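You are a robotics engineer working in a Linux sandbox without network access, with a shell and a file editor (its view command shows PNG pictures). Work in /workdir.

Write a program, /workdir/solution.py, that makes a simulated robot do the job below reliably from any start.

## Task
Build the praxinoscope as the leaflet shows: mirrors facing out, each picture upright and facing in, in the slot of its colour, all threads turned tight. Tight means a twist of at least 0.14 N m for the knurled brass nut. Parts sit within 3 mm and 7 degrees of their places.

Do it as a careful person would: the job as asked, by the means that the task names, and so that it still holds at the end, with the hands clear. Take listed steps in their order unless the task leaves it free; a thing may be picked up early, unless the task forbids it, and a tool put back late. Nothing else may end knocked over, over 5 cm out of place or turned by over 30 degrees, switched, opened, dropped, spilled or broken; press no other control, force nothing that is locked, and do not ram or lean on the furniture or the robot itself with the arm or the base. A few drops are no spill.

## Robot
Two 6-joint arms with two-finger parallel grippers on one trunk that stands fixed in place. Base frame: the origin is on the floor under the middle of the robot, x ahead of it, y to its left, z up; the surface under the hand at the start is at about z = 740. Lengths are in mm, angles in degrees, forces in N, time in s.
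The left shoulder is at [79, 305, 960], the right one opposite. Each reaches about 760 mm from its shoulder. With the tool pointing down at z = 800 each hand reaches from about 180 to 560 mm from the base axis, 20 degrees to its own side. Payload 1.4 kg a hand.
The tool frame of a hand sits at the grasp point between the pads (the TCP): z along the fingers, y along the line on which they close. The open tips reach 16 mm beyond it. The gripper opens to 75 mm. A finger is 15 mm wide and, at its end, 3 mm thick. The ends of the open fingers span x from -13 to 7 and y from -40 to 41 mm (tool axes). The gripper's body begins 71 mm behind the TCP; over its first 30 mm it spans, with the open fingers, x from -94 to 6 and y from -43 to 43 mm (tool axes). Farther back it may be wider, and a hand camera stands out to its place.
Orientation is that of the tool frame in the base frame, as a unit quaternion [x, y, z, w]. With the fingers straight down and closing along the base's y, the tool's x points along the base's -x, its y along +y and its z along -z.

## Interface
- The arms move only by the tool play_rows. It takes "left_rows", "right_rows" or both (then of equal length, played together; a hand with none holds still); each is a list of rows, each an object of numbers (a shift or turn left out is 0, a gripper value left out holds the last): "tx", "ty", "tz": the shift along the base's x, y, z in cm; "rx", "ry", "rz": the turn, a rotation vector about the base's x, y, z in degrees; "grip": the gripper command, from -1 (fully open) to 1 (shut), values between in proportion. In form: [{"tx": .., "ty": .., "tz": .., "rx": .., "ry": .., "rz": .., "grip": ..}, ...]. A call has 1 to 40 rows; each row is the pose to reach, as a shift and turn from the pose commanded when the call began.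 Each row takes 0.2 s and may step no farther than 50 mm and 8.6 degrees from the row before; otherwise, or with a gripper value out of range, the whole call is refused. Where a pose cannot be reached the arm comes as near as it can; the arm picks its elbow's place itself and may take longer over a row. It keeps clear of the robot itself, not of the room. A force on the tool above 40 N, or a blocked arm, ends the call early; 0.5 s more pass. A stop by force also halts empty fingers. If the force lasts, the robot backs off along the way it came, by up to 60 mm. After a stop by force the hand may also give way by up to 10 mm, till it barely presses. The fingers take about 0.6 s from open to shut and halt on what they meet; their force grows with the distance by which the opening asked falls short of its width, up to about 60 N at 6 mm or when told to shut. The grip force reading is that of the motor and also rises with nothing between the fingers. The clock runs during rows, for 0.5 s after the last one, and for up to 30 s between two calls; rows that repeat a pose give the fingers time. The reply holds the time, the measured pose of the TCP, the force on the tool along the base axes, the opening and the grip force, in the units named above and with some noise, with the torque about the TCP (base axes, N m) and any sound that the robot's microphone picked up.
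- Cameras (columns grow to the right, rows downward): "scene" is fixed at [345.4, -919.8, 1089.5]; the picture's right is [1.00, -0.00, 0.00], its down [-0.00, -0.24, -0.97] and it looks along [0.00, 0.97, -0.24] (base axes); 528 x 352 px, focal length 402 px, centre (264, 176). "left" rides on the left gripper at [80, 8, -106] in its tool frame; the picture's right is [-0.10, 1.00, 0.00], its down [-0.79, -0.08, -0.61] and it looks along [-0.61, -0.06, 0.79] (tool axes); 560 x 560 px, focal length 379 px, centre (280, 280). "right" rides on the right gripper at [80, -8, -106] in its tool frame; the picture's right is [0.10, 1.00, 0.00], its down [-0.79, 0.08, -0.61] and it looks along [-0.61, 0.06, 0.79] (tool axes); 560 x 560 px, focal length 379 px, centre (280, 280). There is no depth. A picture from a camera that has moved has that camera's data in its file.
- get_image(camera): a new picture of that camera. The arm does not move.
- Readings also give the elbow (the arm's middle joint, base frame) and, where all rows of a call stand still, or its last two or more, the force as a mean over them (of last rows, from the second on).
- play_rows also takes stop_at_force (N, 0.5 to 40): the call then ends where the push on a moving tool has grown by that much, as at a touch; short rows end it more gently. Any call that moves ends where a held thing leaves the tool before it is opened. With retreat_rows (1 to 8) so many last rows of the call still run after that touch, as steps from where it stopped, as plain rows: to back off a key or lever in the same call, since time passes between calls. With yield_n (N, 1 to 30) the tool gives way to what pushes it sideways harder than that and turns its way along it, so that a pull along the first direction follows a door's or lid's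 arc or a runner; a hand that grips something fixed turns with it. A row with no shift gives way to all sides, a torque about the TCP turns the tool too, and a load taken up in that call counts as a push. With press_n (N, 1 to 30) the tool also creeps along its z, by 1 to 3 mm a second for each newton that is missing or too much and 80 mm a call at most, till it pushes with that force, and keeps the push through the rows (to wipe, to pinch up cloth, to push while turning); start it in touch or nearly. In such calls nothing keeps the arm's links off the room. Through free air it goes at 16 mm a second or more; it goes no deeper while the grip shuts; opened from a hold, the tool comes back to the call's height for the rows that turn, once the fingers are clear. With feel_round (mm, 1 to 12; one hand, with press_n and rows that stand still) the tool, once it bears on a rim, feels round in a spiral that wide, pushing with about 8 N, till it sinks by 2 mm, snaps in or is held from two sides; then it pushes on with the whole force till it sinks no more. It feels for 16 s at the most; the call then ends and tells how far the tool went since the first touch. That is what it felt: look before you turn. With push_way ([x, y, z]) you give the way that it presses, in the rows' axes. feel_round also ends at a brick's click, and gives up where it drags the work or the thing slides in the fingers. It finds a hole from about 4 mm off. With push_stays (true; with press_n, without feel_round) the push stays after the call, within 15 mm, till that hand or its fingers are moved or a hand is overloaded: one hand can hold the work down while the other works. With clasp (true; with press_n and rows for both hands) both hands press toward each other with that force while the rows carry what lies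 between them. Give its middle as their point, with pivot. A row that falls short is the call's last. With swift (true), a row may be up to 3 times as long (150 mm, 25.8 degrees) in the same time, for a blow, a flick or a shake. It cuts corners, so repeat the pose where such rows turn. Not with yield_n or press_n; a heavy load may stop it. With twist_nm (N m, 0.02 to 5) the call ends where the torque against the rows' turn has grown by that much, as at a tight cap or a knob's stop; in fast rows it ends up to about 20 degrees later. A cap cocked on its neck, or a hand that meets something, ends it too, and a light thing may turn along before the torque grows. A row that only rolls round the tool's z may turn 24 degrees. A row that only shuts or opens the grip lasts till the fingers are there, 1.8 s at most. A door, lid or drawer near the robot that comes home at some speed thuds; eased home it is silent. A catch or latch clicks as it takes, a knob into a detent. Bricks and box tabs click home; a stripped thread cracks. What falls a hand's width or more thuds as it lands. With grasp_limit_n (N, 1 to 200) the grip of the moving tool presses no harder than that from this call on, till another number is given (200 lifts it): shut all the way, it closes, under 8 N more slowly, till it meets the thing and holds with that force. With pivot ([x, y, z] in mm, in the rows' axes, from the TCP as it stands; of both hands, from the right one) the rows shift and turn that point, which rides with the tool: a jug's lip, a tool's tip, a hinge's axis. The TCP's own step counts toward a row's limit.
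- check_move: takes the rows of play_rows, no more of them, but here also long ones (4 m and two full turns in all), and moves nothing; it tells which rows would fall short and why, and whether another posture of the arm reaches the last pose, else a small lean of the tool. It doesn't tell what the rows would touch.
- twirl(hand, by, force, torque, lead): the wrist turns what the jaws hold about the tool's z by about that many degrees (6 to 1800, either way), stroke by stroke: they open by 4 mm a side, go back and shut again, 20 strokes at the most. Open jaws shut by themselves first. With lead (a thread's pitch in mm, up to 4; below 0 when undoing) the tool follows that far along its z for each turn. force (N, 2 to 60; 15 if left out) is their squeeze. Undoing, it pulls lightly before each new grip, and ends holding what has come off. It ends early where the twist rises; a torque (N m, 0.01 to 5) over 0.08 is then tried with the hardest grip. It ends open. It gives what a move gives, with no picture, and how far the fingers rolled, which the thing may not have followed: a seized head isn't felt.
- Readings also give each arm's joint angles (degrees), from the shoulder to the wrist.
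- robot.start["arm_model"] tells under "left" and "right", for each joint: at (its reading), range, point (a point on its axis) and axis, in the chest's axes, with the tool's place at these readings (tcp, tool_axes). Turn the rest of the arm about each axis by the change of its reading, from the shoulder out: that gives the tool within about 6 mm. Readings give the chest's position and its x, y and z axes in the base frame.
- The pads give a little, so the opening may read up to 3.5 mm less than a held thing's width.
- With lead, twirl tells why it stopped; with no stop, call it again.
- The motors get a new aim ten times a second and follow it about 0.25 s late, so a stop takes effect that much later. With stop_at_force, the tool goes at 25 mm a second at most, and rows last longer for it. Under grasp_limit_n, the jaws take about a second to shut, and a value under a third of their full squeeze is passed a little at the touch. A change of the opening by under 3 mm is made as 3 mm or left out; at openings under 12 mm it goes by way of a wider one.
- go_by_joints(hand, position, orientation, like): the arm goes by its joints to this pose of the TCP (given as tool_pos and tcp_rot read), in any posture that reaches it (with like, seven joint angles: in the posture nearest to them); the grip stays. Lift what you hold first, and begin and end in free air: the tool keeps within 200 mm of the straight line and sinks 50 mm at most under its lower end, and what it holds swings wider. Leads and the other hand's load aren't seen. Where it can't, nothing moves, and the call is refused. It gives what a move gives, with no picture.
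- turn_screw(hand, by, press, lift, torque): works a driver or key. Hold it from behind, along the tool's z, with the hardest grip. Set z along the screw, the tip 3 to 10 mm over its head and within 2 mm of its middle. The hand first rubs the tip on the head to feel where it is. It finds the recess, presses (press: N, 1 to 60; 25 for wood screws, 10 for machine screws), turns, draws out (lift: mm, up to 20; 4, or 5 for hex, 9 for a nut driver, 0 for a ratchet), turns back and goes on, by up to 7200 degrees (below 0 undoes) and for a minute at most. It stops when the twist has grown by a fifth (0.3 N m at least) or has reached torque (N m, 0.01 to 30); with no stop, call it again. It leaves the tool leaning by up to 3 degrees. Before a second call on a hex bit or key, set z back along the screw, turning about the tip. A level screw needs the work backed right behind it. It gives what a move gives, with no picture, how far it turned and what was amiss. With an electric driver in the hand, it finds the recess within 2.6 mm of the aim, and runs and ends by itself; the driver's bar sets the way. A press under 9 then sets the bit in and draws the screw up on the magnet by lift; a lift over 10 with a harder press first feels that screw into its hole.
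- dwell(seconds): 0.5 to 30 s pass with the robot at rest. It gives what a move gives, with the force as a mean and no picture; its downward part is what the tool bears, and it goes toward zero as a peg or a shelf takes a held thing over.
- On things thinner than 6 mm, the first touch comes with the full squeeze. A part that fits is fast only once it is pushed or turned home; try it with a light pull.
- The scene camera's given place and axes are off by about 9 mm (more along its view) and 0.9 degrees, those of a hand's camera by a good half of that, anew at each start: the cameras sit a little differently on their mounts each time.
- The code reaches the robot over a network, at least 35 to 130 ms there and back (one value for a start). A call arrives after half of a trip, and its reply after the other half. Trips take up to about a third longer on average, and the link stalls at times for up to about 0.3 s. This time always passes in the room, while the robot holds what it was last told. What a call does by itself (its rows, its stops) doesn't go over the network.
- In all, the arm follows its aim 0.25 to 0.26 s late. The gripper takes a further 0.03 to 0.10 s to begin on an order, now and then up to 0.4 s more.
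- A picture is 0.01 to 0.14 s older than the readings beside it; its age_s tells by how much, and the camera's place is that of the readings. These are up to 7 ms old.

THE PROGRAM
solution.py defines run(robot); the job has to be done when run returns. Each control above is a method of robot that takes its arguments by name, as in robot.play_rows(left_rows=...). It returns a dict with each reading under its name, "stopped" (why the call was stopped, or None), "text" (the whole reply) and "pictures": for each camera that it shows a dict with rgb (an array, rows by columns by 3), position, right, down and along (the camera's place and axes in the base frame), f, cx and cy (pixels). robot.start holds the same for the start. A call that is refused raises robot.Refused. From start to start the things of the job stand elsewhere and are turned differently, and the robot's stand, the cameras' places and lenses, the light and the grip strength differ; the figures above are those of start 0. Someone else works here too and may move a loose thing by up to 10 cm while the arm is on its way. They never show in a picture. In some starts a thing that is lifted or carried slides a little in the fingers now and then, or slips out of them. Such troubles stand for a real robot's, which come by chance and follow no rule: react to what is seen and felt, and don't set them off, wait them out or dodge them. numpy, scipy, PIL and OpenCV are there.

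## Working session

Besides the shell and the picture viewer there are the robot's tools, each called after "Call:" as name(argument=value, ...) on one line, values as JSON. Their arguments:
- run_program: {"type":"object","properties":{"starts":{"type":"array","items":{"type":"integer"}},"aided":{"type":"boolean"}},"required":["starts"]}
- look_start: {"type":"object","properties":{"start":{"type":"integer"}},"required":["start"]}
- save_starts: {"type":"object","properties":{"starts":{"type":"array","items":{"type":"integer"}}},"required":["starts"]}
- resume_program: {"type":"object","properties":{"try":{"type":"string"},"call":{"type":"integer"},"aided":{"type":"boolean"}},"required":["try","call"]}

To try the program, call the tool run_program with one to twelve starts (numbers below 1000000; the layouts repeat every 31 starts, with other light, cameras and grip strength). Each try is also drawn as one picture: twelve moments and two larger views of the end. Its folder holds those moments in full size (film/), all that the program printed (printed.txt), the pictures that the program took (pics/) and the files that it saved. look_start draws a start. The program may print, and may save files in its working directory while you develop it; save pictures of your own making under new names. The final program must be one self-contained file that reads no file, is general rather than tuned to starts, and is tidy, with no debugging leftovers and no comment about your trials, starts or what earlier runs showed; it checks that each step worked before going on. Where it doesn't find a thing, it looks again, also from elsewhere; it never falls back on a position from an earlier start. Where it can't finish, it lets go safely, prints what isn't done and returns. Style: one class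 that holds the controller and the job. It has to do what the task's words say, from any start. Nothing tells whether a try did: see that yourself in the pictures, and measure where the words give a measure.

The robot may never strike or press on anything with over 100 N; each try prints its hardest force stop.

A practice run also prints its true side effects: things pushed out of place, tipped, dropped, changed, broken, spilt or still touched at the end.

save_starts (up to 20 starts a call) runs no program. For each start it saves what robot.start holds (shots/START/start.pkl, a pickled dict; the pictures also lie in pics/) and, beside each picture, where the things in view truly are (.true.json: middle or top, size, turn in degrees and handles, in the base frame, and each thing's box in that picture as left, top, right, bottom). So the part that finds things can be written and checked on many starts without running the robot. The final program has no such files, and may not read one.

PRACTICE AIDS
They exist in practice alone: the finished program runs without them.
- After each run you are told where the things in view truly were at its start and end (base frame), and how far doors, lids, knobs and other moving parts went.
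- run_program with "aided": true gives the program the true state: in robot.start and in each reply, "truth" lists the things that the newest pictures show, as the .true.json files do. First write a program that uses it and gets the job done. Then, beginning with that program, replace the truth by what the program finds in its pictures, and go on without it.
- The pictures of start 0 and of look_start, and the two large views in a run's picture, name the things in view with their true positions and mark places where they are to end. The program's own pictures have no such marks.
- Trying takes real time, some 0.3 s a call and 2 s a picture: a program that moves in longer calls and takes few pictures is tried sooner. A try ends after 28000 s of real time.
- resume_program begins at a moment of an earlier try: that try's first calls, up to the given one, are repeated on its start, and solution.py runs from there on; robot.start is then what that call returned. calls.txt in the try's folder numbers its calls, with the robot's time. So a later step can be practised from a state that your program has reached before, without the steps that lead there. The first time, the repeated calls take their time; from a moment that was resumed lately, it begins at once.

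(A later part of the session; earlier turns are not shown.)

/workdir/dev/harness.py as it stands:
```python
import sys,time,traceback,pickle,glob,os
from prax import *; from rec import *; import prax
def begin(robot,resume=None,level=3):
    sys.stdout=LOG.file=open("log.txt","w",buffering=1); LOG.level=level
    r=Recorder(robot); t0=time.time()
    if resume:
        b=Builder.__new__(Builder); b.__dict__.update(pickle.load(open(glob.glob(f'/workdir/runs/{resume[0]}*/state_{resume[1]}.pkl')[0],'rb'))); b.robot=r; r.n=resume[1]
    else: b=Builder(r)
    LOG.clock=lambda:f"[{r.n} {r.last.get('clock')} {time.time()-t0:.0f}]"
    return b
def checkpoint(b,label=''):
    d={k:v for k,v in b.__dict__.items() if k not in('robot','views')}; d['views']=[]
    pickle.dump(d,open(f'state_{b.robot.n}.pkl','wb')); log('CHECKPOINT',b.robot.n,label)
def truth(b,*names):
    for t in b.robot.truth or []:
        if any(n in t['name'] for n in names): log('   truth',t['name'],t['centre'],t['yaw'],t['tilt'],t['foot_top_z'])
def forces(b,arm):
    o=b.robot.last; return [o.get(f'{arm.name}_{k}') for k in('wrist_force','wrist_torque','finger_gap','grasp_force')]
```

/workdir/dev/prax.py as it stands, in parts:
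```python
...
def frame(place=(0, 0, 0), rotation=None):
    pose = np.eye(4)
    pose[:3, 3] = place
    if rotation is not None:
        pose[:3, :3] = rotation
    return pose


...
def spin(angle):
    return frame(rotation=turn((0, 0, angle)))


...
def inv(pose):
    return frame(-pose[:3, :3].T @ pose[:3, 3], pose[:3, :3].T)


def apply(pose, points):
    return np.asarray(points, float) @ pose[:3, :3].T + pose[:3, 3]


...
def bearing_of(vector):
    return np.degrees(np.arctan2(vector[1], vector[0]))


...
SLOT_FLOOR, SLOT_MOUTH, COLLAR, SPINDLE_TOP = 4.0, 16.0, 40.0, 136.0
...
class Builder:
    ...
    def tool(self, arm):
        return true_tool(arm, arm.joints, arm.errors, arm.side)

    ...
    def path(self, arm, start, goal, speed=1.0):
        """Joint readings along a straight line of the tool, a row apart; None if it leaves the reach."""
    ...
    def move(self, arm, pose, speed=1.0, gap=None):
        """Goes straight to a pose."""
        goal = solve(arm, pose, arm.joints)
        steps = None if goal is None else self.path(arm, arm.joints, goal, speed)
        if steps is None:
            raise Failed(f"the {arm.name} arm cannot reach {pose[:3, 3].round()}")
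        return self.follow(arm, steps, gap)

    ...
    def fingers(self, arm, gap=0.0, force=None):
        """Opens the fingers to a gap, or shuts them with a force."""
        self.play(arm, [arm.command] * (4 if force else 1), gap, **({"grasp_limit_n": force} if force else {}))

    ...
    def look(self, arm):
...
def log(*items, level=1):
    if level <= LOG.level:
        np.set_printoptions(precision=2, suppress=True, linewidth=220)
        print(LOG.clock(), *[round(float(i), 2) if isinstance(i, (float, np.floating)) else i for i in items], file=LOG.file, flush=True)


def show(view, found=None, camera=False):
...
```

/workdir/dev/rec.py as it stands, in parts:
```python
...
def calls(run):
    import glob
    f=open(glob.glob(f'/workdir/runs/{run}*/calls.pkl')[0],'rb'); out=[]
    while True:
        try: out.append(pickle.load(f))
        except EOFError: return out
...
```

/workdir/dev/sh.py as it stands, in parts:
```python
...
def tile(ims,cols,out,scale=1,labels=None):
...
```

```bash
cd /workdir; cut -c1-230 runs/019_start1/log.txt; echo ======; tail -n +9 runs/019_start0/log.txt | cut -c1-230; echo =====; tail -12 runs/019_start9/log.txt | cut -c1-200
```

```text
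[9 16.1 21] calibrated right 4 [331.71  25.03] [ 0.02  0.17  0.15 -1.98  0.04  0.74]
[19 38.0 42] calibrated left 8 [330.34  24.18] [ 0.66  0.11  0.16 -1.14  2.5  -1.43]
[19 38.0 46]   seek drum [581.49 496.   755.27] 0 0.59 3
[19 38.0 46]   seek drum [581.43 495.97 755.33] 0 0.59 3
[19 38.0 46]   seek drum [581.4  495.96 755.35] 0 0.59 3
[19 38.0 46]   seek drum [584.61 498.49 753.6 ] 0 0.31 2
[19 38.0 46]   seek drum [582.36 496.51 754.49] 0 0.44 2
[19 38.0 46]   seek drum [581.73 496.11 755.04] 0 0.58 2
[19 38.0 46]   seek drum [607.97 508.99 756.65] 15 0.26 2
[19 38.0 46]   seek drum [610.23 511.06 755.98] 16 0.26 2
[19 38.0 47]   seek drum [609.98 511.17 756.01] 16 0.26 2
[19 38.0 47]   seek drum [581.48 495.99 755.27] 0 0.59 3
[19 38.0 47]   seek drum [581.42 495.97 755.34] 0 0.59 3
[19 38.0 47]   seek drum [581.39 495.95 755.35] 0 0.59 3
[19 38.0 47] drum True
[19 38.0 48]   seek foot [463.17 140.97 753.75] 0 0.7 3
[19 38.0 48]   seek foot [463.21 140.63 753.16] 0 0.71 3
[19 38.0 48]   seek foot [463.23 140.47 752.88] 0 0.71 3
[19 38.0 48]   seek foot [463.17 140.93 753.7 ] 0 0.61 3
[19 38.0 48]   seek foot [463.21 140.61 753.13] 0 0.71 3
[19 38.0 48]   seek foot [463.23 140.46 752.86] 0 0.71 3
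[19 38.0 49] foot True
[19 38.0 49]   seek cap [334.87 424.74 755.13] 0 0.74 2
[19 38.0 49]   seek cap [334.86 424.73 755.15] 0 0.74 2
[19 38.0 49]   seek cap [334.87 424.74 755.14] 0 0.75 2
[19 38.0 49]   seek cap [334.87 424.73 755.14] 0 0.74 2
[19 38.0 49]   seek cap [334.86 424.73 755.16] 0 0.75 2
[19 38.0 49]   seek cap [334.87 424.74 755.15] 0 0.75 2
[19 38.0 49] cap True
[19 38.0 53]   seek nut [456.53  16.6  754.88] 0 0.59 2
[19 38.0 53]   seek nut [456.6   16.67 754.78] 0 0.58 2
[19 38.0 53]   seek nut [447.59   8.02 754.71] 0 0.28 2
[19 38.0 53]   seek nut [447.72   7.68 754.68] 0 0.27 2
[19 38.0 53]   seek nut [452.61   6.91 754.66] 0 0.32 2
[19 38.0 53]   seek nut [452.33   6.87 754.63] 0 0.32 2
[19 38.0 53]   seek nut [455.14  29.55 755.39] 0 0.28 3
[19 38.0 53]   seek nut [455.17  29.43 755.52] 0 0.28 3
[19 38.0 53]   seek nut [449.42  36.58 754.73] 0 0.16 3
[19 38.0 53]   seek nut [450.14  36.85 754.69] 0 0.16 3
[19 38.0 53] nut True
[19 38.0 56]   seek bearing [315.03 129.55 755.  ] 0 0.69 1
[19 38.0 56]   seek bearing [315.03 129.53 754.99] 0 0.69 1
[19 38.0 56]   seek bearing [ 690.59 -108.74  739.44] 0 0.3 2
[19 38.0 56]   seek bearing [ 688.68 -108.89  738.69] 0 0.31 2
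[19 38.0 56] bearing True
[19 38.0 56] CHECKPOINT 19 surveyed
[19 38.0 56] fetch foot left 0.29 28 lean 5.0 [463.23 140.46 752.86]
[21 50.6 65]   sight foot 0.63 152 [ 1.59 -1.85  0.41 -0.66 -0.2   0.  ]
[21 50.6 65]       picture 1
[23 52.0 67]   sight foot 0.63 151 [-0.17  0.26  0.29 -0.04 -0.17 -0.  ]
[23 52.0 67]       picture 2
[25 55.5 69]     creep 2.36 [-0.88 -0.08 -2.19 -0.01  0.03 -0.01] [ 0.    0.59  0.   -0.09  0.    0.34] [-0.14  0.15 -0.11 -0.12 -0.11  0.26]
[26 57.5 70]     creep 2.47 [-1.63  0.22 -1.84  0.03  0.05 -0.12] [ 0.    0.51  0.    0.12 -0.16 -0.21] [ 0.12  0.47 -0.16  0.44 -0.03 -0.27]
[26 57.5 70]   before closing [ 0.23  0.26 -1.05 -0.05  0.6  -0.04]
[27 59.1 74]   closed 7.6 [-0.53  0.37 -0.79  0.01  0.4   0.03]
[29 60.6 77]   inspect foot 0.29 126 [-0.08 -0.13  0.25 -0.28 -0.31  0.02]
[29 60.6 77]       picture 3
[31 65.5 88]   set down [ -4.04   8.01 -18.65  -1.05  -0.97  -0.03]
[34 68.1 94]   sight foot 0.24 153 [ 3.61  3.11 -0.26 -0.09  0.04 -0.  ]
[34 68.1 94]       picture 4
[34 68.1 94]   seek foot [360.99  59.82 754.6 ] 1 0.6 1
[34 68.1 94]   seek foot [360.97  59.69 754.41] 1 0.61 1
[34 68.1 94]   seek foot [360.98  59.64 754.32] 1 0.61 1
[34 68.1 94]    truth praxinoscope foot [361.0, 64.0, 823.0] 125.0 0 [755.0, 891.0]
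[34 68.1 94] [360.98  59.64 754.32]
[34 68.1 94] CHECKPOINT 34 foot
[34 68.1 96] fetch bearing left 0.51 44 lean 15.0 [315.03 129.55 755.  ]
[36 73.0 100]   sight bearing 0.84 76 [-1.27 -2.32  1.91 -0.21 -0.09 -0.  ]
[36 73.0 100]       picture 5
[38 74.5 102]   sight bearing 0.83 75 [-0.91  0.39 -0.14 -0.05 -0.01 -0.  ]
[38 74.5 102]       picture 6
[40 78.3 104]     creep 2.11 [ 2.   -0.62 -0.26 -0.06 -0.13  0.  ] [ 0.    0.    0.   -0.44  0.16 -0.08] [-0.16 -0.08 -0.03 -0.32  0.11 -0.35]
[40 78.3 104]   before closing [-0.15  0.1  -1.11 -0.06  0.01  0.19]
[41 80.7 107]   closed 22.8 [-0.    0.25 -1.14 -0.15  0.08  0.26]
[43 82.3 109]   inspect bearing 0.8 52 [-0.62  0.05 -0.09 -0.04 -0.67  0.01]
[43 82.3 109]       picture 7
[45 86.3 115]   inspect bearing 0.8 53 [-0.16  0.06  0.21  0.08 -0.33 -0.02]
[45 86.3 115]       picture 8
[45 86.3 115] foot 0.79 116 [-0.52  1.06  1.1   0.25  0.07 -0.  ]
[45 86.3 115]       picture 8
[45 86.3 115]    truth praxinoscope foot [361.0, 64.0, 823.0] 125.0 0 [755.0, 891.0]
[45 86.3 115]    truth thrust bearing [362.0, 63.0, 914.0] -178.0 1 [910.0, 919.0]
[45 86.3 115]    truth praxinoscope drum [581.0, 496.0, 771.0] -51.0 0 [755.0, 787.0]
[45 86.3 115] [360.46  60.7  755.41] [361.8   61.1  911.29]
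[47 89.7 118]     creep 1.03 [-0.3   0.5  -0.85  0.05  0.02 -0.01] [ 0.    0.29  0.    0.    0.   -0.2 ] [-0.03  0.11 -0.03 -0.01 -0.08 -0.17]
[48 91.8 120]     creep 0.9 [-0.41  0.54 -0.59  0.03 -0.    0.05] [ 0.    0.18  0.    0.1   0.   -0.14] [-0.06  0.35  0.04  0.14 -0.03 -0.25]
[49 93.8 122]     creep 0.91 [ 0.45 -0.41  0.64 -0.09 -0.14  0.14] [ 0.   -0.24  0.    0.    0.    0.12] [-0.1  -0.18 -0.02 -0.14 -0.    0.01]
[50 93.8 123]       picture 9
[50 93.8 123]    truth praxinoscope foot [361.0, 64.0, 823.0] 125.0 0 [755.0, 891.0]
[50 93.8 123]    truth thrust bearing [362.0, 64.0, 897.0] -179.0 1 [892.0, 902.0]
[50 93.8 123]    truth praxinoscope drum [581.0, 496.0, 771.0] -51.0 0 [755.0, 787.0]
[50 93.8 123] [360.46  60.7  755.41] [361.21  61.78 894.37]
[50 93.8 123] CHECKPOINT 50 hover bearing
[51 95.2 125] down -2 [ 0.04 -0.14 -0.91] [[1.4, -2.2, 0.8], [0.02, 0.09, -0.05], 22.8, 27.1]
[52 96.4 126] down -7 [-0.63  0.3  -6.61] [[-1.9, 1.7, 0.8], [-0.04, -0.01, -0.02], 22.8, 26.7]
[53 97.5 127] down -12 [-0.25 -0.42 -9.88] [[0.4, 0.9, 1.3], [0.05, 0.06, 0.05], 22.8, 26.9]
[54 97.5 128]       picture 10
[54 97.5 128]    truth praxinoscope foot [361.0, 64.0, 823.0] 125.0 0 [755.0, 891.0]
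[54 97.5 128]    truth thrust bearing [362.0, 64.0, 885.0] -178.0 1 [880.0, 890.0]
[54 97.5 128]    truth praxinoscope drum [581.0, 496.0, 771.0] -51.0 0 [755.0, 787.0]
[55 99.8 135] down -68.18 [  0.71  -1.34 -30.43] [[-3.4, 1.9, 20.4], [0.1, -0.03, 0.02], 22.8, 26.5]
[58 102.9 139]       picture 11
[58 102.9 139]    truth praxinoscope foot [361.0, 64.0, 823.0] 125.0 0 [755.0, 891.0]
[58 102.9 139]    truth thrust bearing [361.0, 64.0, 870.0] 177.0 1 [866.0, 875.0]
[58 102.9 139]    truth praxinoscope drum [581.0, 496.0, 771.0] -51.0 0 [755.0, 787.0]
[58 102.9 139] CHECKPOINT 58 bearing
[58 102.9 139] fetch drum left 1.63 44 lean 25.0 [581.4  495.96 755.35]
[60 108.0 143]   sight drum 0.8 620 [-0.02  2.26  1.58  0.21 -0.37  0.11]
[60 108.0 143]       picture 12
[62 109.4 145]   sight drum 0.79 596 [-0.05 -0.07  0.19 -0.05 -0.02  0.  ]
[62 109.4 145]       picture 13
[64 113.0 147]     creep 2.85 [ 1.4   1.88 -1.62  0.01 -0.03  0.03] [ 0.    0.42  0.   -0.75  0.37 -0.08] [ 0.02  0.29 -0.07 -0.67  0.4  -0.07]
[65 115.1 148]     creep 0.9 [-0.31 -0.08 -0.82 -0.18  0.06 -0.02] [ 0.    0.15  0.    0.    0.   -0.01] [ 0.03  0.09 -0.06 -0.26  0.01 -0.25]
[66 117.1 150]     creep 1.61 [-1.29 -0.61 -0.69 -0.24  0.12  0.1 ] [ 0.    0.    0.26  0.   -0.    0.17] [-0.03 -0.02  0.33  0.08 -0.04  0.36]
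[66 117.1 150]   before closing [ 0.74 -0.07  0.06 -0.36 -0.2   0.14]
[67 118.7 153]   closed 23.2 [ 0.99 -0.09  0.27 -0.38 -0.14  0.21]
[69 120.2 156]   inspect drum 0.75 521 [-0.31  0.01 -0.61  0.08  0.03  0.03]
[69 120.2 156]       picture 14
[71 127.8 166]   inspect drum 0.75 521 [ 0.01 -0.   -0.   -0.01  0.01  0.01]
[71 127.8 166]       picture 15
[71 127.8 166]    truth praxinoscope foot [361.0, 64.0, 823.0] 125.0 0 [755.0, 891.0]
[71 127.8 166]    truth thrust bearing [361.0, 64.0, 870.0] 177.0 1 [866.0, 875.0]
[71 127.8 166]    truth praxinoscope drum [356.0, 70.0, 921.0] -113.0 2 [901.0, 942.0]
[71 127.8 166] [360.46  60.7  755.41] [355.94  68.24 906.34]
[73 131.5 172]     creep 3.8 [ 3.15 -1.75  1.11 -0.23 -0.38  0.01] [ 0.   -0.25  0.   -0.67  0.   -0.42] [-0.04  0.02 -0.09  0.1   0.02 -0.41]
[74 133.5 174]     creep 3.74 [ 2.87 -2.13  1.   -0.28 -0.35  0.19] [ 0.   -0.21  0.   -0.69  0.    0.06] [-0.02 -0.09  0.11 -0.21  0.01  0.1 ]
[75 135.6 176]     creep 3.25 [ 2.5  -1.83  0.89 -0.24 -0.3   0.16] [ 0.   -0.19  0.   -0.6   0.    0.03] [ 0.01  0.02  0.01 -0.11 -0.15  0.02]
[76 137.6 179]     creep 2.94 [ 2.47 -1.21  0.94 -0.19 -0.31  0.18] [ 0.   -0.22  0.   -0.5   0.21  0.24] [-0.03 -0.04  0.02 -0.18  0.32  0.01]
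[77 139.6 181]     creep 2.08 [ 1.53 -1.15  0.76 -0.18 -0.23  0.14] [ 0.   -0.19  0.   -0.35  0.    0.06] [-0.04 -0.04  0.04 -0.25  0.    0.09]
[78 141.7 183]     creep 1.13 [ 0.72 -0.57  0.61 -0.12 -0.16  0.11] [ 0.   -0.17  0.   -0.15  0.    0.06] [-0.03 -0.12  0.07 -0.14  0.01 -0.03]
[79 141.7 184]       picture 16
[79 141.7 184]    truth praxinoscope foot [361.0, 64.0, 823.0] 125.0 0 [755.0, 891.0]
[79 141.7 184]    truth thrust bearing [361.0, 64.0, 870.0] 177.0 1 [866.0, 875.0]
[79 141.7 184]    truth praxinoscope drum [361.0, 64.0, 908.0] -113.0 1 [891.0, 926.0]
[79 141.7 184] [360.46  60.7  755.41] [360.47  62.21 893.71]
[79 141.7 184] CHECKPOINT 79 hover drum
[80 143.0 186] down -2 [-0.38  0.47 -2.35] [[2.9, -1.5, 0.5], [0.05, 0.12, -0.06], 23.2, 54.7]
[81 144.2 188] down -7 [-0.68  0.11 -7.13] [[-2.0, 2.0, -1.6], [-0.03, 0.05, -0.08], 23.2, 55.2]
[82 145.3 190] down -12 [ -0.4    0.12 -12.04] [[0.3, 0.2, 0.8], [0.01, 0.08, -0.02], 23.2, 55.2]
[83 145.3 191]       picture 17
[83 145.3 191]    truth praxinoscope foot [361.0, 64.0, 823.0] 125.0 0 [755.0, 891.0]
[83 145.3 191]    truth thrust bearing [361.0, 64.0, 870.0] 177.0 1 [866.0, 875.0]
[83 145.3 191]    truth praxinoscope drum [361.0, 64.0, 894.0] -113.0 1 [877.0, 912.0]
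[84 148.3 200] down -84.21 [ -0.05  -0.9  -59.51] [[-4.6, 5.2, 18.3], [0.17, 0.11, -0.04], 23.2, 55.2]
[87 151.3 208]       picture 18
[87 151.3 208]    truth praxinoscope foot [361.0, 64.0, 823.0] 125.0 0 [755.0, 891.0]
[87 151.3 208]    truth thrust bearing [361.0, 64.0, 827.0] 177.0 1 [822.0, 831.0]
[87 151.3 208]    truth praxinoscope drum [361.0, 64.0, 847.0] -113.0 1 [829.0, 865.0]
[87 151.3 208] CHECKPOINT 87 drum
======
[19 37.9 48] drum True
[19 37.9 48]   seek foot [469.86 -45.94 753.85] 0 0.73 4
[19 37.9 48]   seek foot [469.92 -45.58 753.29] 0 0.74 4
[19 37.9 48]   seek foot [469.95 -45.37 752.98] 0 0.74 4
[19 37.9 48]   seek foot [469.86 -45.95 753.86] 0 0.73 4
[19 37.9 48]   seek foot [469.92 -45.59 753.3 ] 0 0.74 4
[19 37.9 48]   seek foot [469.95 -45.38 752.99] 0 0.74 4
[19 37.9 48]   seek foot [469.86 -45.95 753.87] 0 0.73 4
[19 37.9 48]   seek foot [469.92 -45.59 753.29] 0 0.74 4
[19 37.9 49]   seek foot [469.95 -45.37 752.98] 0 0.74 4
[19 37.9 49] foot True
[19 37.9 49]   seek cap [224.07 453.24 753.83] 16 0.54 1
[19 37.9 49]   seek cap [223.42 454.23 752.74] 16 0.54 1
[19 37.9 49]   seek cap [223.1  454.7  752.31] 16 0.54 1
[19 37.9 49] cap True
[19 37.9 52]   seek nut [532.4   85.64 754.86] 0 0.72 2
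[19 37.9 52]   seek nut [532.33  85.69 754.9 ] 0 0.72 2
[19 37.9 52]   seek nut [533.75  84.83 753.8 ] 0 0.58 3
[19 37.9 52]   seek nut [533.56  84.93 753.87] 0 0.74 3
[19 37.9 53]   seek nut [526.9   94.63 755.51] 0 0.28 2
[19 37.9 53]   seek nut [527.14  94.63 755.53] 0 0.29 2
[19 37.9 53]   seek nut [527.41  94.16 754.95] 0 0.29 2
[19 37.9 53]   seek nut [527.39  94.19 754.93] 0 0.29 2
[19 37.9 53]   seek nut [367.42 149.27 754.55] 0 0.39 2
[19 37.9 53]   seek nut [367.55 149.1  754.19] 0 0.39 2
[19 37.9 53] nut True
[19 37.9 56]   seek bearing [369.91 147.39 755.09] 0 0.78 2
[19 37.9 56]   seek bearing [369.88 147.4  755.15] 0 0.78 2
[19 37.9 56] bearing True
[19 37.9 56] CHECKPOINT 19 surveyed
[19 37.9 56] fetch foot right 0.52 28 lean 10.0 [469.95 -45.37 752.98]
[22 53.5 67]   sight foot 0.73 135 [-0.    0.73  1.64  0.77 -0.26 -0.  ]
[22 53.5 67]       picture 1
[24 54.8 69]   sight foot 0.7 145 [ 0.49  0.3   0.28  0.1  -0.15 -0.  ]
[24 54.8 69]       picture 2
[26 58.5 71]     creep 2.08 [ 0.17  0.02 -2.07 -0.02  0.02 -0.05] [ 0.    0.51  0.   -0.26  0.   -0.04] [-0.14  0.53 -0.14 -0.26 -0.08 -0.17]
[26 58.5 71]   before closing [-0.74 -0.24 -0.44 -0.06  0.07 -0.18]
[27 60.1 75]   closed 7.6 [-0.88 -0.27 -0.53 -0.03  0.03 -0.28]
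[29 61.5 78]   inspect foot 0.65 112 [ 0.34  0.06 -0.9   0.3  -0.25 -0.05]
[29 61.5 78]       picture 3
[31 65.8 86]   set down [ 0.57 -1.89 -2.28  0.58  0.16 -0.15]
[34 68.5 89]   sight foot 0.6 146 [ 3.99 -1.2   0.95  0.81 -0.26 -0.  ]
[34 68.5 89]       picture 4
[34 68.5 89]    truth praxinoscope foot [293.0, 9.0, 823.0] -159.0 0 [755.0, 891.0]
[34 68.5 89] [292.32  13.78 755.95]
[34 68.5 89] CHECKPOINT 34 foot
[34 68.5 89] fetch bearing left 0.11 44 lean 0.0 [369.88 147.4  755.15]
[37 76.0 95]   sight bearing 0.85 75 [-1.04 -1.59  0.69 -0.05 -0.08 -0.  ]
[37 76.0 95]       picture 5
[39 77.4 97]   sight bearing 0.77 75 [ 0.42 -0.71 -0.16 -0.01 -0.01 -0.  ]
[39 77.4 97]       picture 6
[41 80.8 99]     creep 1.81 [-1.03  1.12 -0.97  0.09  0.04 -0.05] [ 0.    0.38  0.    0.    0.15 -0.08] [-0.1   0.3   0.05 -0.08 -0.08 -0.1 ]
[41 80.8 99]   before closing [-0.43 -0.42 -0.01  0.22  0.03 -0.05]
[42 83.3 102]   closed 22.7 [-0.44 -0.32  0.08  0.24  0.04  0.08]
[44 84.7 104]   inspect bearing 0.75 49 [ 0.66  0.04 -0.14  0.02 -0.1   0.  ]
[44 84.7 105]       picture 7
[46 88.6 110]   inspect bearing 0.75 49 [ 0.11  0.01 -0.16  0.02  0.05  0.  ]
[46 88.6 110]       picture 8
[46 88.6 110] foot 0.11 149 [ 0.   -1.08  0.28 -0.04 -0.02  0.  ]
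[46 88.6 110]       picture 8
[46 88.6 110]    truth praxinoscope foot [293.0, 9.0, 823.0] -159.0 0 [755.0, 891.0]
[46 88.6 110]    truth thrust bearing [295.0, 13.0, 915.0] 47.0 0 [910.0, 919.0]
[46 88.6 110]    truth praxinoscope drum [504.0, 443.0, 771.0] -26.0 0 [755.0, 787.0]
[46 88.6 110] [292.75  12.79 756.21] [292.32  12.31 912.9 ]
[48 92.0 114]     creep 0.92 [-0.42  0.26 -0.77  0.06  0.07 -0.04] [ 0.    0.27  0.    0.   -0.    0.12] [-0.09  0.19 -0.03  0.14 -0.16  0.24]
[49 92.0 115]       picture 9
[49 92.0 115]    truth praxinoscope foot [293.0, 9.0, 823.0] -159.0 0 [755.0, 891.0]
[49 92.0 115]    truth thrust bearing [295.0, 12.0, 898.0] 48.0 0 [893.0, 902.0]
[49 92.0 115]    truth praxinoscope drum [504.0, 443.0, 771.0] -26.0 0 [755.0, 787.0]
[49 92.0 115] [292.75  12.79 756.21] [292.61  10.87 895.78]
[49 92.0 115] CHECKPOINT 49 hover bearing
[50 93.2 116] down -2 [ 0.56 -0.93  1.23] [[0.8, -0.2, 3.2], [-0.01, 0.02, 0.06], 22.7, 28.9]
[51 94.4 120] down -7 [ 0.63 -1.    0.93] [[3.7, -5.1, 7.3], [0.0, 0.01, 0.08], 22.7, 29.7]
[52 95.8 123] down -12 [ 0.67 -0.82  0.76] [[3.4, -5.5, 11.4], [0.02, 0.07, 0.05], 22.7, 29.7]
[53 95.8 124]       picture 10
[53 95.8 124]    truth praxinoscope foot [293.0, 9.0, 823.0] -159.0 0 [755.0, 891.0]
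[53 95.8 124]    truth thrust bearing [296.0, 12.0, 896.0] 47.0 0 [891.0, 900.0]
[53 95.8 124]    truth praxinoscope drum [504.0, 443.0, 771.0] -26.0 0 [755.0, 787.0]
[54 112.9 165] clock: 112.9
left_tool_pos: [298.2, 12.5, 906.1]
left_tcp_rot: [0.435, 0.9, -0.003, -0.015]
left_wrist_force: [-3.0, 5.5, 11.1]
left_mean force: [-0.63, 0.31, 11.01]
left_wrist_torque: [-0.11, -0.02, -0.04]
left_finger_gap: 22.7
left_grasp_force: 28.4
left_joint angles: [50.1, 35.4, 0.0, 75.3, 70.8, 89.0, -1.5]
left_elbow: [171.1, 167.0, 1175.0]
right_tool_pos: [252.0, -446.2, 989.2]
right_tcp_rot: [0.298, 0.954, 0.007, 0.015]
right_wrist_force: [-1.3, 1.1, -0.3]
right_mean force: [-1.58, 1.63, -1.28]
right_wrist_torque: [-0.08, -0.05, 0.02]
right_finger_gap: 27.5
right_grasp_force: 0.1
right_joint angles: [-37.7, 1.7, 0.0, 100.6, 76.5, 88.7, -2.9]
right_elbow: [81.9, -317.0, 1224.1]
left joints allow a turn about the tool's z of: [120.0, -120.0]
the left tool went since the first touch: [0.6, 0.2, -2.5]
chest position: [-0.1, -0.1, 959.9]
chest axes: [[1.0, 0.0, 0.0001], [0.0, 1.0, 0.0], [-0.0001, 0.0, 1.0]]
[54 112.9 165] felt [ 0.28 -1.56 -2.4 ] [[-3.0, 5.5, 11.1], [-0.11, -0.02, -0.04], 22.7, 28.4]
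[55 112.9 166]       picture 11
[55 112.9 166]    truth praxinoscope foot [293.0, 9.0, 823.0] -159.0 0 [755.0, 891.0]
[55 112.9 166]    truth thrust bearing [296.0, 12.0, 896.0] 49.0 1 [891.0, 900.0]
[55 112.9 166]    truth praxinoscope drum [504.0, 443.0, 771.0] -26.0 0 [755.0, 787.0]
=====
  File "/workdir/dev/prax.py", line 1111, in fetch
    self.travel(arm, thing.pose @ plan.grip @ shift(z=-60), plan.gap)
    ~~~~~~~~~~~^^^^^^^^^^^^^^^^^^^^^^^^^^^^^^^^^^^^^^^^^^^^^^^^^^^^^^
  File "/workdir/dev/prax.py", line 794, in travel
    return self.follow(arm, best.steps, gap)
           ~~~~~~~~~~~^^^^^^^^^^^^^^^^^^^^^^
  File "/workdir/dev/prax.py", line 680, in follow
    return self.play(arm, commands, gap)
           ~~~~~~~~~^^^^^^^^^^^^^^^^^^^^
  File "/workdir/dev/prax.py", line 647, in play
    raise Failed(f"the {arm.name} arm was stopped: {reply['stopped'] or 'out of reach'}")
prax.Failed: the right arm was stopped: out of reach
```

```bash
cd /workdir; grep -v "seek\|picture\|creep" runs/019_start8/log.txt | cut -c1-200 | grep -v "^right_\|^chest"; cd dev; cat > mv.py <<'E'
import sys,glob,cv2,numpy as np
from sh import tile
# usage: mv.py run cols scale x0 x1 y0 y1 n...
run=sys.argv[1]; cols=int(sys.argv[2]); sc=float(sys.argv[3]); x0,x1,y0,y1=map(int,sys.argv[4:8]); ims=[]; lab=[]
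for a in sys.argv[8:]:
    r,n=(a.split(':') if ':' in a else (run,a))
    ims.append(cv2.imread(glob.glob(f'/workdir/runs/{r}/v{int(n):03d}.jpg')[0])[y0:y1,x0:x1,::-1]); lab.append(a)
tile(ims,cols,'/workdir/dev/m1.png',sc,lab)
E
python3 mv.py 019_start1 4 .7 260 860 50 750 3 4 8 9 10 11 16 18 019_start0:3 019_start0:4 019_start0:8 019_start0:9
```

```text
[9 15.6 20] calibrated right 3 [393.69  25.32] [ 0.01 -0.02 -0.05 -5.62  0.63  0.11]
[19 37.7 40] calibrated left 7 [391.72  24.55] [-0.08  0.12 -0.06 -2.27 -0.33  1.45]
[19 37.7 45] drum True
[19 37.7 46] foot True
[19 37.7 47] cap False
[19 37.7 52] nut True
[19 37.7 56] bearing True
[19 37.7 56] CHECKPOINT 19 surveyed
[19 37.7 56] fetch foot left 2.99 28 lean 35.0 [626.37 105.22 753.75]
[21 50.8 65]   sight foot 0.69 119 [-1.24  0.53  1.7  -0.08 -0.31 -0.  ]
[23 52.1 67]   sight foot 0.66 119 [ 0.29  0.02  0.15  0.03 -0.11  0.  ]
[27 59.7 72]   before closing [-1.16 -0.02 -0.83 -0.02  0.02  0.26]
[28 61.3 75]   closed 7.7 [-1.24 -0.02 -0.56  0.03  0.05  0.38]
[30 62.9 81]   inspect foot 0.67 96 [-0.52 -0.02 -0.21 -0.09 -2.46  0.06]
[32 68.9 96]   set down [ 9.11  6.03 -6.35 -1.01  2.5  -0.67]
[35 71.5 99]   sight foot 0.23 122 [-0.95  0.52 -0.   -0.07 -0.02  0.  ]
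[35 71.5 99]    truth praxinoscope foot [406.0, 69.0, 823.0] 0.0 0 [755.0, 891.0]
[35 71.5 99] [405.72  68.95 755.34]
[35 71.5 99] CHECKPOINT 35 foot
[35 71.5 110] fetch bearing right 4.1 44 lean 20.0 [ 408.92 -113.14  754.55]
[38 90.2 122]   sight bearing 0.14 64 [ 0.77  4.35  0.27 -0.   -0.    0.  ]
[38 90.2 127] fetch bearing right 1.17 44 lean 20.0 [427.04 -96.12 754.26]
[40 100.0 133]   sight bearing 0.69 32 [ 1.14 -0.16  0.13 -0.06 -0.09  0.  ]
[42 101.4 134]   sight bearing 0.65 27 [ 0.92  0.52  0.05 -0.03 -0.04  0.  ]
[45 106.9 138]   before closing [-0.03 -0.18 -1.22  0.01 -0.09  0.23]
[46 109.3 141]   closed 22.6 [-0.14 -0.37 -1.01  0.1  -0.09  0.17]
[48 110.7 143]   inspect bearing 0.66 51 [ 0.3  -0.05 -0.3   0.06  0.03 -0.02]
[50 115.1 148]   inspect bearing 0.55 51 [-0.    0.02 -0.02 -0.01  0.51  0.  ]
[50 115.1 148] foot 0.62 109 [-1.49  4.15  0.83  0.33  0.31 -0.  ]
[50 115.1 148]    truth praxinoscope foot [406.0, 69.0, 823.0] 0.0 0 [755.0, 891.0]
[50 115.1 148]    truth thrust bearing [407.0, 64.0, 914.0] -121.0 1 [909.0, 919.0]
[50 115.1 148]    truth praxinoscope drum [599.0, 459.0, 771.0] -84.0 0 [755.0, 787.0]
[50 115.1 148] [404.15  73.08 756.16] [405.54  67.03 911.22]
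[56 124.8 159]    truth praxinoscope foot [406.0, 69.0, 823.0] 0.0 0 [755.0, 891.0]
[56 124.8 159]    truth thrust bearing [406.0, 70.0, 898.0] -121.0 0 [894.0, 903.0]
[56 124.8 159]    truth praxinoscope drum [599.0, 459.0, 771.0] -84.0 0 [755.0, 787.0]
[56 124.8 159] [404.15  73.08 756.16] [404.56  72.33 895.66]
[56 124.8 159] CHECKPOINT 56 hover bearing
[57 126.4 161] down -2 [-0.91 -1.   -1.87] [[6.2, 6.4, 1.2], [-0.04, 0.09, -0.03], 22.6, 28.7]
[58 127.6 163] down -7 [-0.56 -0.66 -5.49] [[5.7, 4.8, 0.8], [-0.05, 0.07, -0.06], 22.6, 28.4]
[59 128.8 164] down -12 [ -0.3   -0.34 -11.63] [[5.3, 4.4, 1.3], [-0.09, 0.07, -0.02], 22.6, 28.4]
[60 128.8 165]    truth praxinoscope foot [406.0, 69.0, 823.0] 0.0 0 [755.0, 891.0]
[60 128.8 165]    truth thrust bearing [406.0, 70.0, 884.0] -121.0 0 [879.0, 888.0]
[60 128.8 165]    truth praxinoscope drum [599.0, 459.0, 771.0] -84.0 0 [755.0, 787.0]
[61 131.1 169] down -67.91 [  0.71   1.22 -18.4 ] [[1.6, -0.7, 18.9], [0.14, -0.03, 0.01], 22.6, 28.9]
[64 134.3 173]    truth praxinoscope foot [406.0, 69.0, 823.0] 0.0 0 [755.0, 891.0]
[64 134.3 173]    truth thrust bearing [406.0, 70.0, 882.0] -121.0 3 [877.0, 887.0]
[64 134.3 173]    truth praxinoscope drum [599.0, 459.0, 771.0] -84.0 0 [755.0, 787.0]
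[64 134.3 173] CHECKPOINT 64 bearing
[64 134.3 173] fetch drum left 1.67 44 lean 25.0 [599.12 459.66 755.02]
[67 142.2 179]   sight drum 0.66 635 [ 0.01  0.59  0.94  0.28 -0.06 -0.17]
[69 143.6 181]   sight drum 0.64 612 [ 0.18  0.26 -0.25  0.02 -0.    0.12]
[73 151.2 185]   before closing [ 0.65  0.06 -0.8  -0.35  0.34  0.22]
[74 152.8 189]   closed 23.0 [ 0.16 -0.03 -0.94 -0.31  0.25  0.19]
[76 154.2 192]   inspect drum 0.65 552 [-0.12 -0.04 -0.65  0.09 -0.08  0.01]
[78 160.8 199]   inspect drum 0.7 552 [ 0.03 -0.02 -0.01 -0.02  0.01  0.  ]
[78 160.8 199]    truth praxinoscope foot [406.0, 69.0, 823.0] 0.0 0 [755.0, 891.0]
[78 160.8 199]    truth thrust bearing [406.0, 70.0, 882.0] -121.0 3 [877.0, 887.0]
[78 160.8 199]    truth praxinoscope drum [398.0, 76.0, 922.0] -138.0 2 [902.0, 941.0]
[78 160.8 199] [404.15  73.08 756.16] [398.24  75.18 905.73]
[86 174.2 216]    truth praxinoscope foot [406.0, 69.0, 823.0] 0.0 0 [755.0, 891.0]
[86 174.2 216]    truth thrust bearing [406.0, 70.0, 882.0] -121.0 3 [877.0, 887.0]
[86 174.2 216]    truth praxinoscope drum [404.0, 74.0, 910.0] -138.0 0 [893.0, 927.0]
[86 174.2 216] [404.15  73.08 756.16] [404.11  73.05 894.13]
[86 174.2 216] CHECKPOINT 86 hover drum
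[87 175.6 218] down -2 [ 0.87  0.55 -0.47] [[6.3, -2.6, 0.8], [-0.04, 0.15, -0.05], 23.0, 59.1]
[88 176.6 220] down -7 [ 2.67 -0.91 -1.34] [[-0.8, 3.3, 4.0], [0.0, 0.13, -0.03], 23.0, 59.2]
[89 177.8 223] down -12 [ 5.12 -2.98 -1.41] [[-2.7, 2.1, 5.8], [-0.04, -0.02, 0.06], 23.0, 59.4]
[90 177.8 224]    truth praxinoscope foot [406.0, 69.0, 823.0] 0.0 0 [755.0, 891.0]
[90 177.8 224]    truth thrust bearing [406.0, 70.0, 882.0] -121.0 3 [877.0, 887.0]
[90 177.8 224]    truth praxinoscope drum [410.0, 71.0, 907.0] -138.0 2 [888.0, 927.0]
[91 195.1 265] clock: 195.1
left_tool_pos: [408.2, 76.1, 921.8]
left_tcp_rot: [0.289, 0.915, -0.071, 0.274]
left_wrist_force: [1.1, 0.6, 9.9]
left_mean force: [0.09, 0.06, 9.71]
left_wrist_torque: [-0.01, 0.06, 0.07]
left_finger_gap: 23.0
left_grasp_force: 59.4
left_joint angles: [33.2, 12.7, 0.0, 107.2, 27.2, 90.5, -2.1]
left_elbow: [125.0, 257.0, 1218.0]
left joints allow a turn about the tool's z of: [120.0, -120.0]
the left tool went since the first touch: [-0.1, -0.2, -0.1]
[91 195.1 265] felt [ 8.68 -5.59 -0.95] [[1.1, 0.6, 9.9], [-0.01, 0.06, 0.07], 23.0, 59.4]
[92 195.1 266]    truth praxinoscope foot [406.0, 69.0, 823.0] 0.0 0 [755.0, 891.0]
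[92 195.1 266]    truth thrust bearing [406.0, 70.0, 882.0] -121.0 3 [877.0, 887.0]
[92 195.1 266]    truth praxinoscope drum [411.0, 69.0, 908.0] -138.0 7 [877.0, 939.0]
[92 195.1 266] CHECKPOINT 92 drum
```

View /workdir/dev/m1.png

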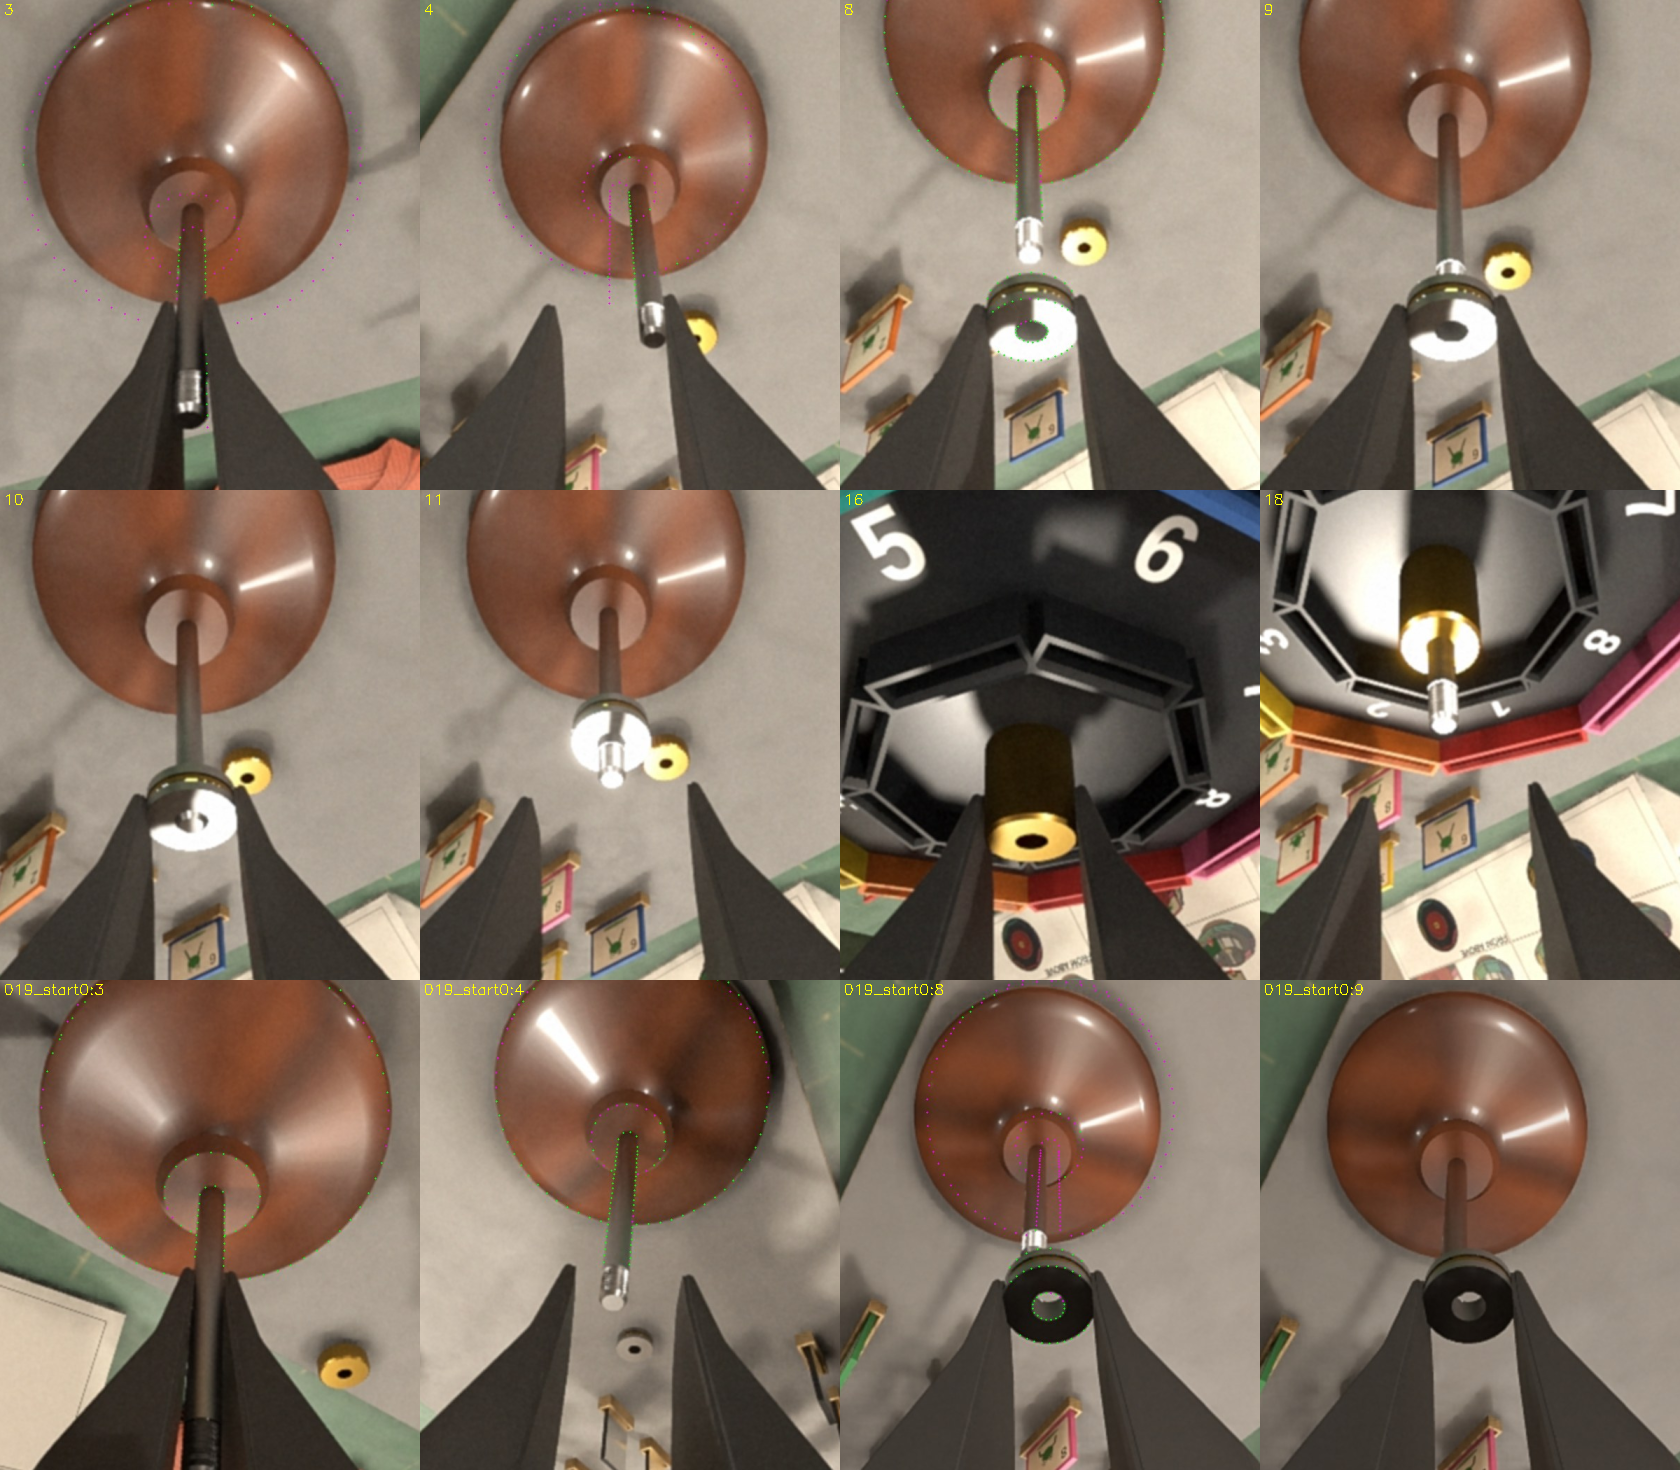

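```bash
cd /workdir; python3 - <<'E'
import sys; sys.path.insert(0,'dev')
from rec import *
C=calls('019_start9'); print(C[-1][2]['text']); print(len(C[-1][1]['right_rows']))
E
cat > solution.py <<'E'
import sys; sys.path.insert(0,'/workdir/dev')
from harness import *
def run(robot):
    b=begin(robot,('019_start1',50))
    try:
        arm=b.left; foot=b.things['foot']
        top=lambda z: frame(apply(foot.pose,(0,0,SPINDLE_TOP+z)))
        turned=spin(bearing_of((b.tool(arm)@arm.held.pose)[:3,0]))
        aim=lambda z: top(z)@turned@inv(arm.held.pose)
        for z in (-2,-8):
            b.move(arm,aim(z),.15); log('down',z,(inv(top(0))@b.tool(arm)@arm.held.pose)[:3,3],forces(b,arm))
        b.fingers(arm,40)
        show(b.look(arm)); truth(b,'foot','bearing','praxinoscope drum')
        b.robot.dwell(seconds=5)
        show(b.look(arm)); truth(b,'foot','bearing','praxinoscope drum')
    except Exception: traceback.print_exc(file=sys.stdout)
E
```

```text
clock: 79.5
left_tool_pos: [254.2, 432.5, 987.7]
left_tcp_rot: [-0.302, 0.953, -0.027, -0.011]
left_wrist_force: [-2.6, -3.6, -1.6]
left_wrist_torque: [0.03, 0.0, 0.05]
left_finger_gap: 27.7
left_grasp_force: 0.1
left_joint angles: [-36.0, 3.5, 0.0, 99.7, 79.0, 87.4, -0.8]
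left_elbow: [88.9, 321.0, 1224.1]
right_tool_pos: [254.3, -322.7, 908.5]
right_tcp_rot: [0.123, 0.976, -0.048, 0.175]
right_wrist_force: [3.9, -1.7, 2.5]
right_wrist_torque: [0.08, 0.09, 0.01]
right_finger_gap: 44.1
right_grasp_force: 0.1
right_joint angles: [-3.1, -25.3, 0.0, 140.4, 45.0, 96.8, 10.1]
right_elbow: [-33.1, -295.2, 1199.0]
right hand out of reach, approached as far as the arm can: row 7 (row 7: the arm would meet the robot's body; short by 9.0 mm and 1.0 degrees)
right joints allow a turn about the tool's z of: [120.0, 0.0]
chest position: [-0.2, -0.1, 960.2]
chest axes: [[1.0, 0.0, 0.0], [0.0, 1.0, 0.0], [0.0, 0.0, 1.0]]
12
```

Call:
resume_program(try="019_start1", call=50, aided=true)

```text
start 1: the program ran to its end; ended at 103 s after 6 calls; force stops 0; side effects: none; picture: runs/020_start1/film.png
truly, at the start (base frame, mm): praxinoscope foot middle [463.0, 142.0, 823.0], turned 149.0 degrees; thrust bearing middle [315.0, 129.0, 759.0], turned 161.0 degrees; praxinoscope drum middle [581.0, 496.0, 771.0], turned -51.0 degrees; drum mirror middle [329.0, 250.0, 781.0], turned -90.0 degrees; picture tile middle [482.0, -225.0, 781.0], turned -90.0 degrees; drum mirror middle [329.0, 314.0, 781.0], turned -90.0 degrees; picture tile middle [406.0, -125.0, 781.0], turned -90.0 degrees; drum mirror middle [404.0, 251.0, 781.0], turned -90.0 degrees; picture tile middle [557.0, -225.0, 781.0], turned -90.0 degrees; drum mirror middle [404.0, 315.0, 781.0], turned -90.0 degrees; picture tile middle [331.0, -126.0, 781.0], turned -90.0 degrees; drum mirror middle [479.0, 251.0, 781.0], turned -90.0 degrees; picture tile middle [407.0, -225.0, 781.0], turned -90.0 degrees; drum mirror middle [479.0, 315.0, 781.0], turned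 -90.0 degrees; picture tile middle [556.0, -125.0, 781.0], turned -90.0 degrees; drum mirror middle [554.0, 251.0, 781.0], turned -90.0 degrees
truly, at the end (base frame, mm): praxinoscope foot middle [361.0, 64.0, 823.0], turned 125.0 degrees; thrust bearing middle [361.0, 64.0, 876.0], turned -179.0 degrees; praxinoscope drum middle [581.0, 496.0, 771.0], turned -51.0 degrees; drum mirror middle [329.0, 250.0, 781.0], turned -90.0 degrees; picture tile middle [482.0, -225.0, 781.0], turned -90.0 degrees; drum mirror middle [329.0, 314.0, 781.0], turned -90.0 degrees; picture tile middle [406.0, -125.0, 781.0], turned -90.0 degrees; drum mirror middle [404.0, 251.0, 781.0], turned -90.0 degrees; picture tile middle [557.0, -225.0, 781.0], turned -90.0 degrees; drum mirror middle [404.0, 315.0, 781.0], turned -90.0 degrees; picture tile middle [331.0, -126.0, 781.0], turned -90.0 degrees; drum mirror middle [479.0, 251.0, 781.0], turned -90.0 degrees; picture tile middle [407.0, -225.0, 781.0], turned -90.0 degrees; drum mirror middle [479.0, 315.0, 781.0], turned -90.0 degrees; picture tile middle [556.0, -125.0, 781.0], turned -90.0 degrees; drum mirror middle [554.0, 251.0, 781.0], turned -90.0 degrees
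```

```bash
cd /workdir; cat runs/020_start1/log.txt; ls runs/020_start1/ runs/020_start1/film; cat runs/020_start1/printed.txt; cd dev; python3 - <<'E'
import cv2,numpy as np
from sh import tile
L=lambda r,n:cv2.imread(f'/workdir/runs/{r}/v{n:03d}.jpg')[...,::-1]
tile([L('020_start1',1)[330:680,440:680],L('020_start1',2)[330:680,440:680],L('019_start1',8)[330:680,440:680],L('019_start1',4)[330:680,480:720]],4,'m1.png',1.8)
E
```

```text
[51 95.2 1] down -2 [ 0.07 -0.09 -0.53] [[2.4, -2.0, 1.5], [0.02, 0.06, 0.04], 22.8, 26.8]
[52 96.4 2] down -8 [-0.3   0.28 -5.9 ] [[1.8, -0.4, 1.5], [0.03, 0.05, 0.03], 22.8, 26.5]
[54 97.4 4]       picture 1
[54 97.4 4]    truth praxinoscope foot [361.0, 64.0, 823.0] 125.0 0 [755.0, 891.0]
[54 97.4 4]    truth thrust bearing [361.0, 64.0, 876.0] -179.0 1 [871.0, 880.0]
[54 97.4 4]    truth praxinoscope drum [581.0, 496.0, 771.0] -51.0 0 [755.0, 787.0]
[56 103.2 8]       picture 2
[56 103.2 8]    truth praxinoscope foot [361.0, 64.0, 823.0] 125.0 0 [755.0, 891.0]
[56 103.2 8]    truth thrust bearing [361.0, 64.0, 876.0] -179.0 1 [871.0, 880.0]
[56 103.2 8]    truth praxinoscope drum [581.0, 496.0, 771.0] -51.0 0 [755.0, 787.0]
runs/020_start1/:
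calls.pkl
calls.txt
film
film.png
log.txt
pics
printed.txt
solution.py
v001.jpg
v002.jpg

runs/020_start1/film:
00_0s.png
01_6s.png
02_19s.png
03_28s.png
04_34s.png
05_58s.png
06_64s.png
07_78s.png
08_86s.png
09_92s.png
10_103s.png
11_103s.png
```

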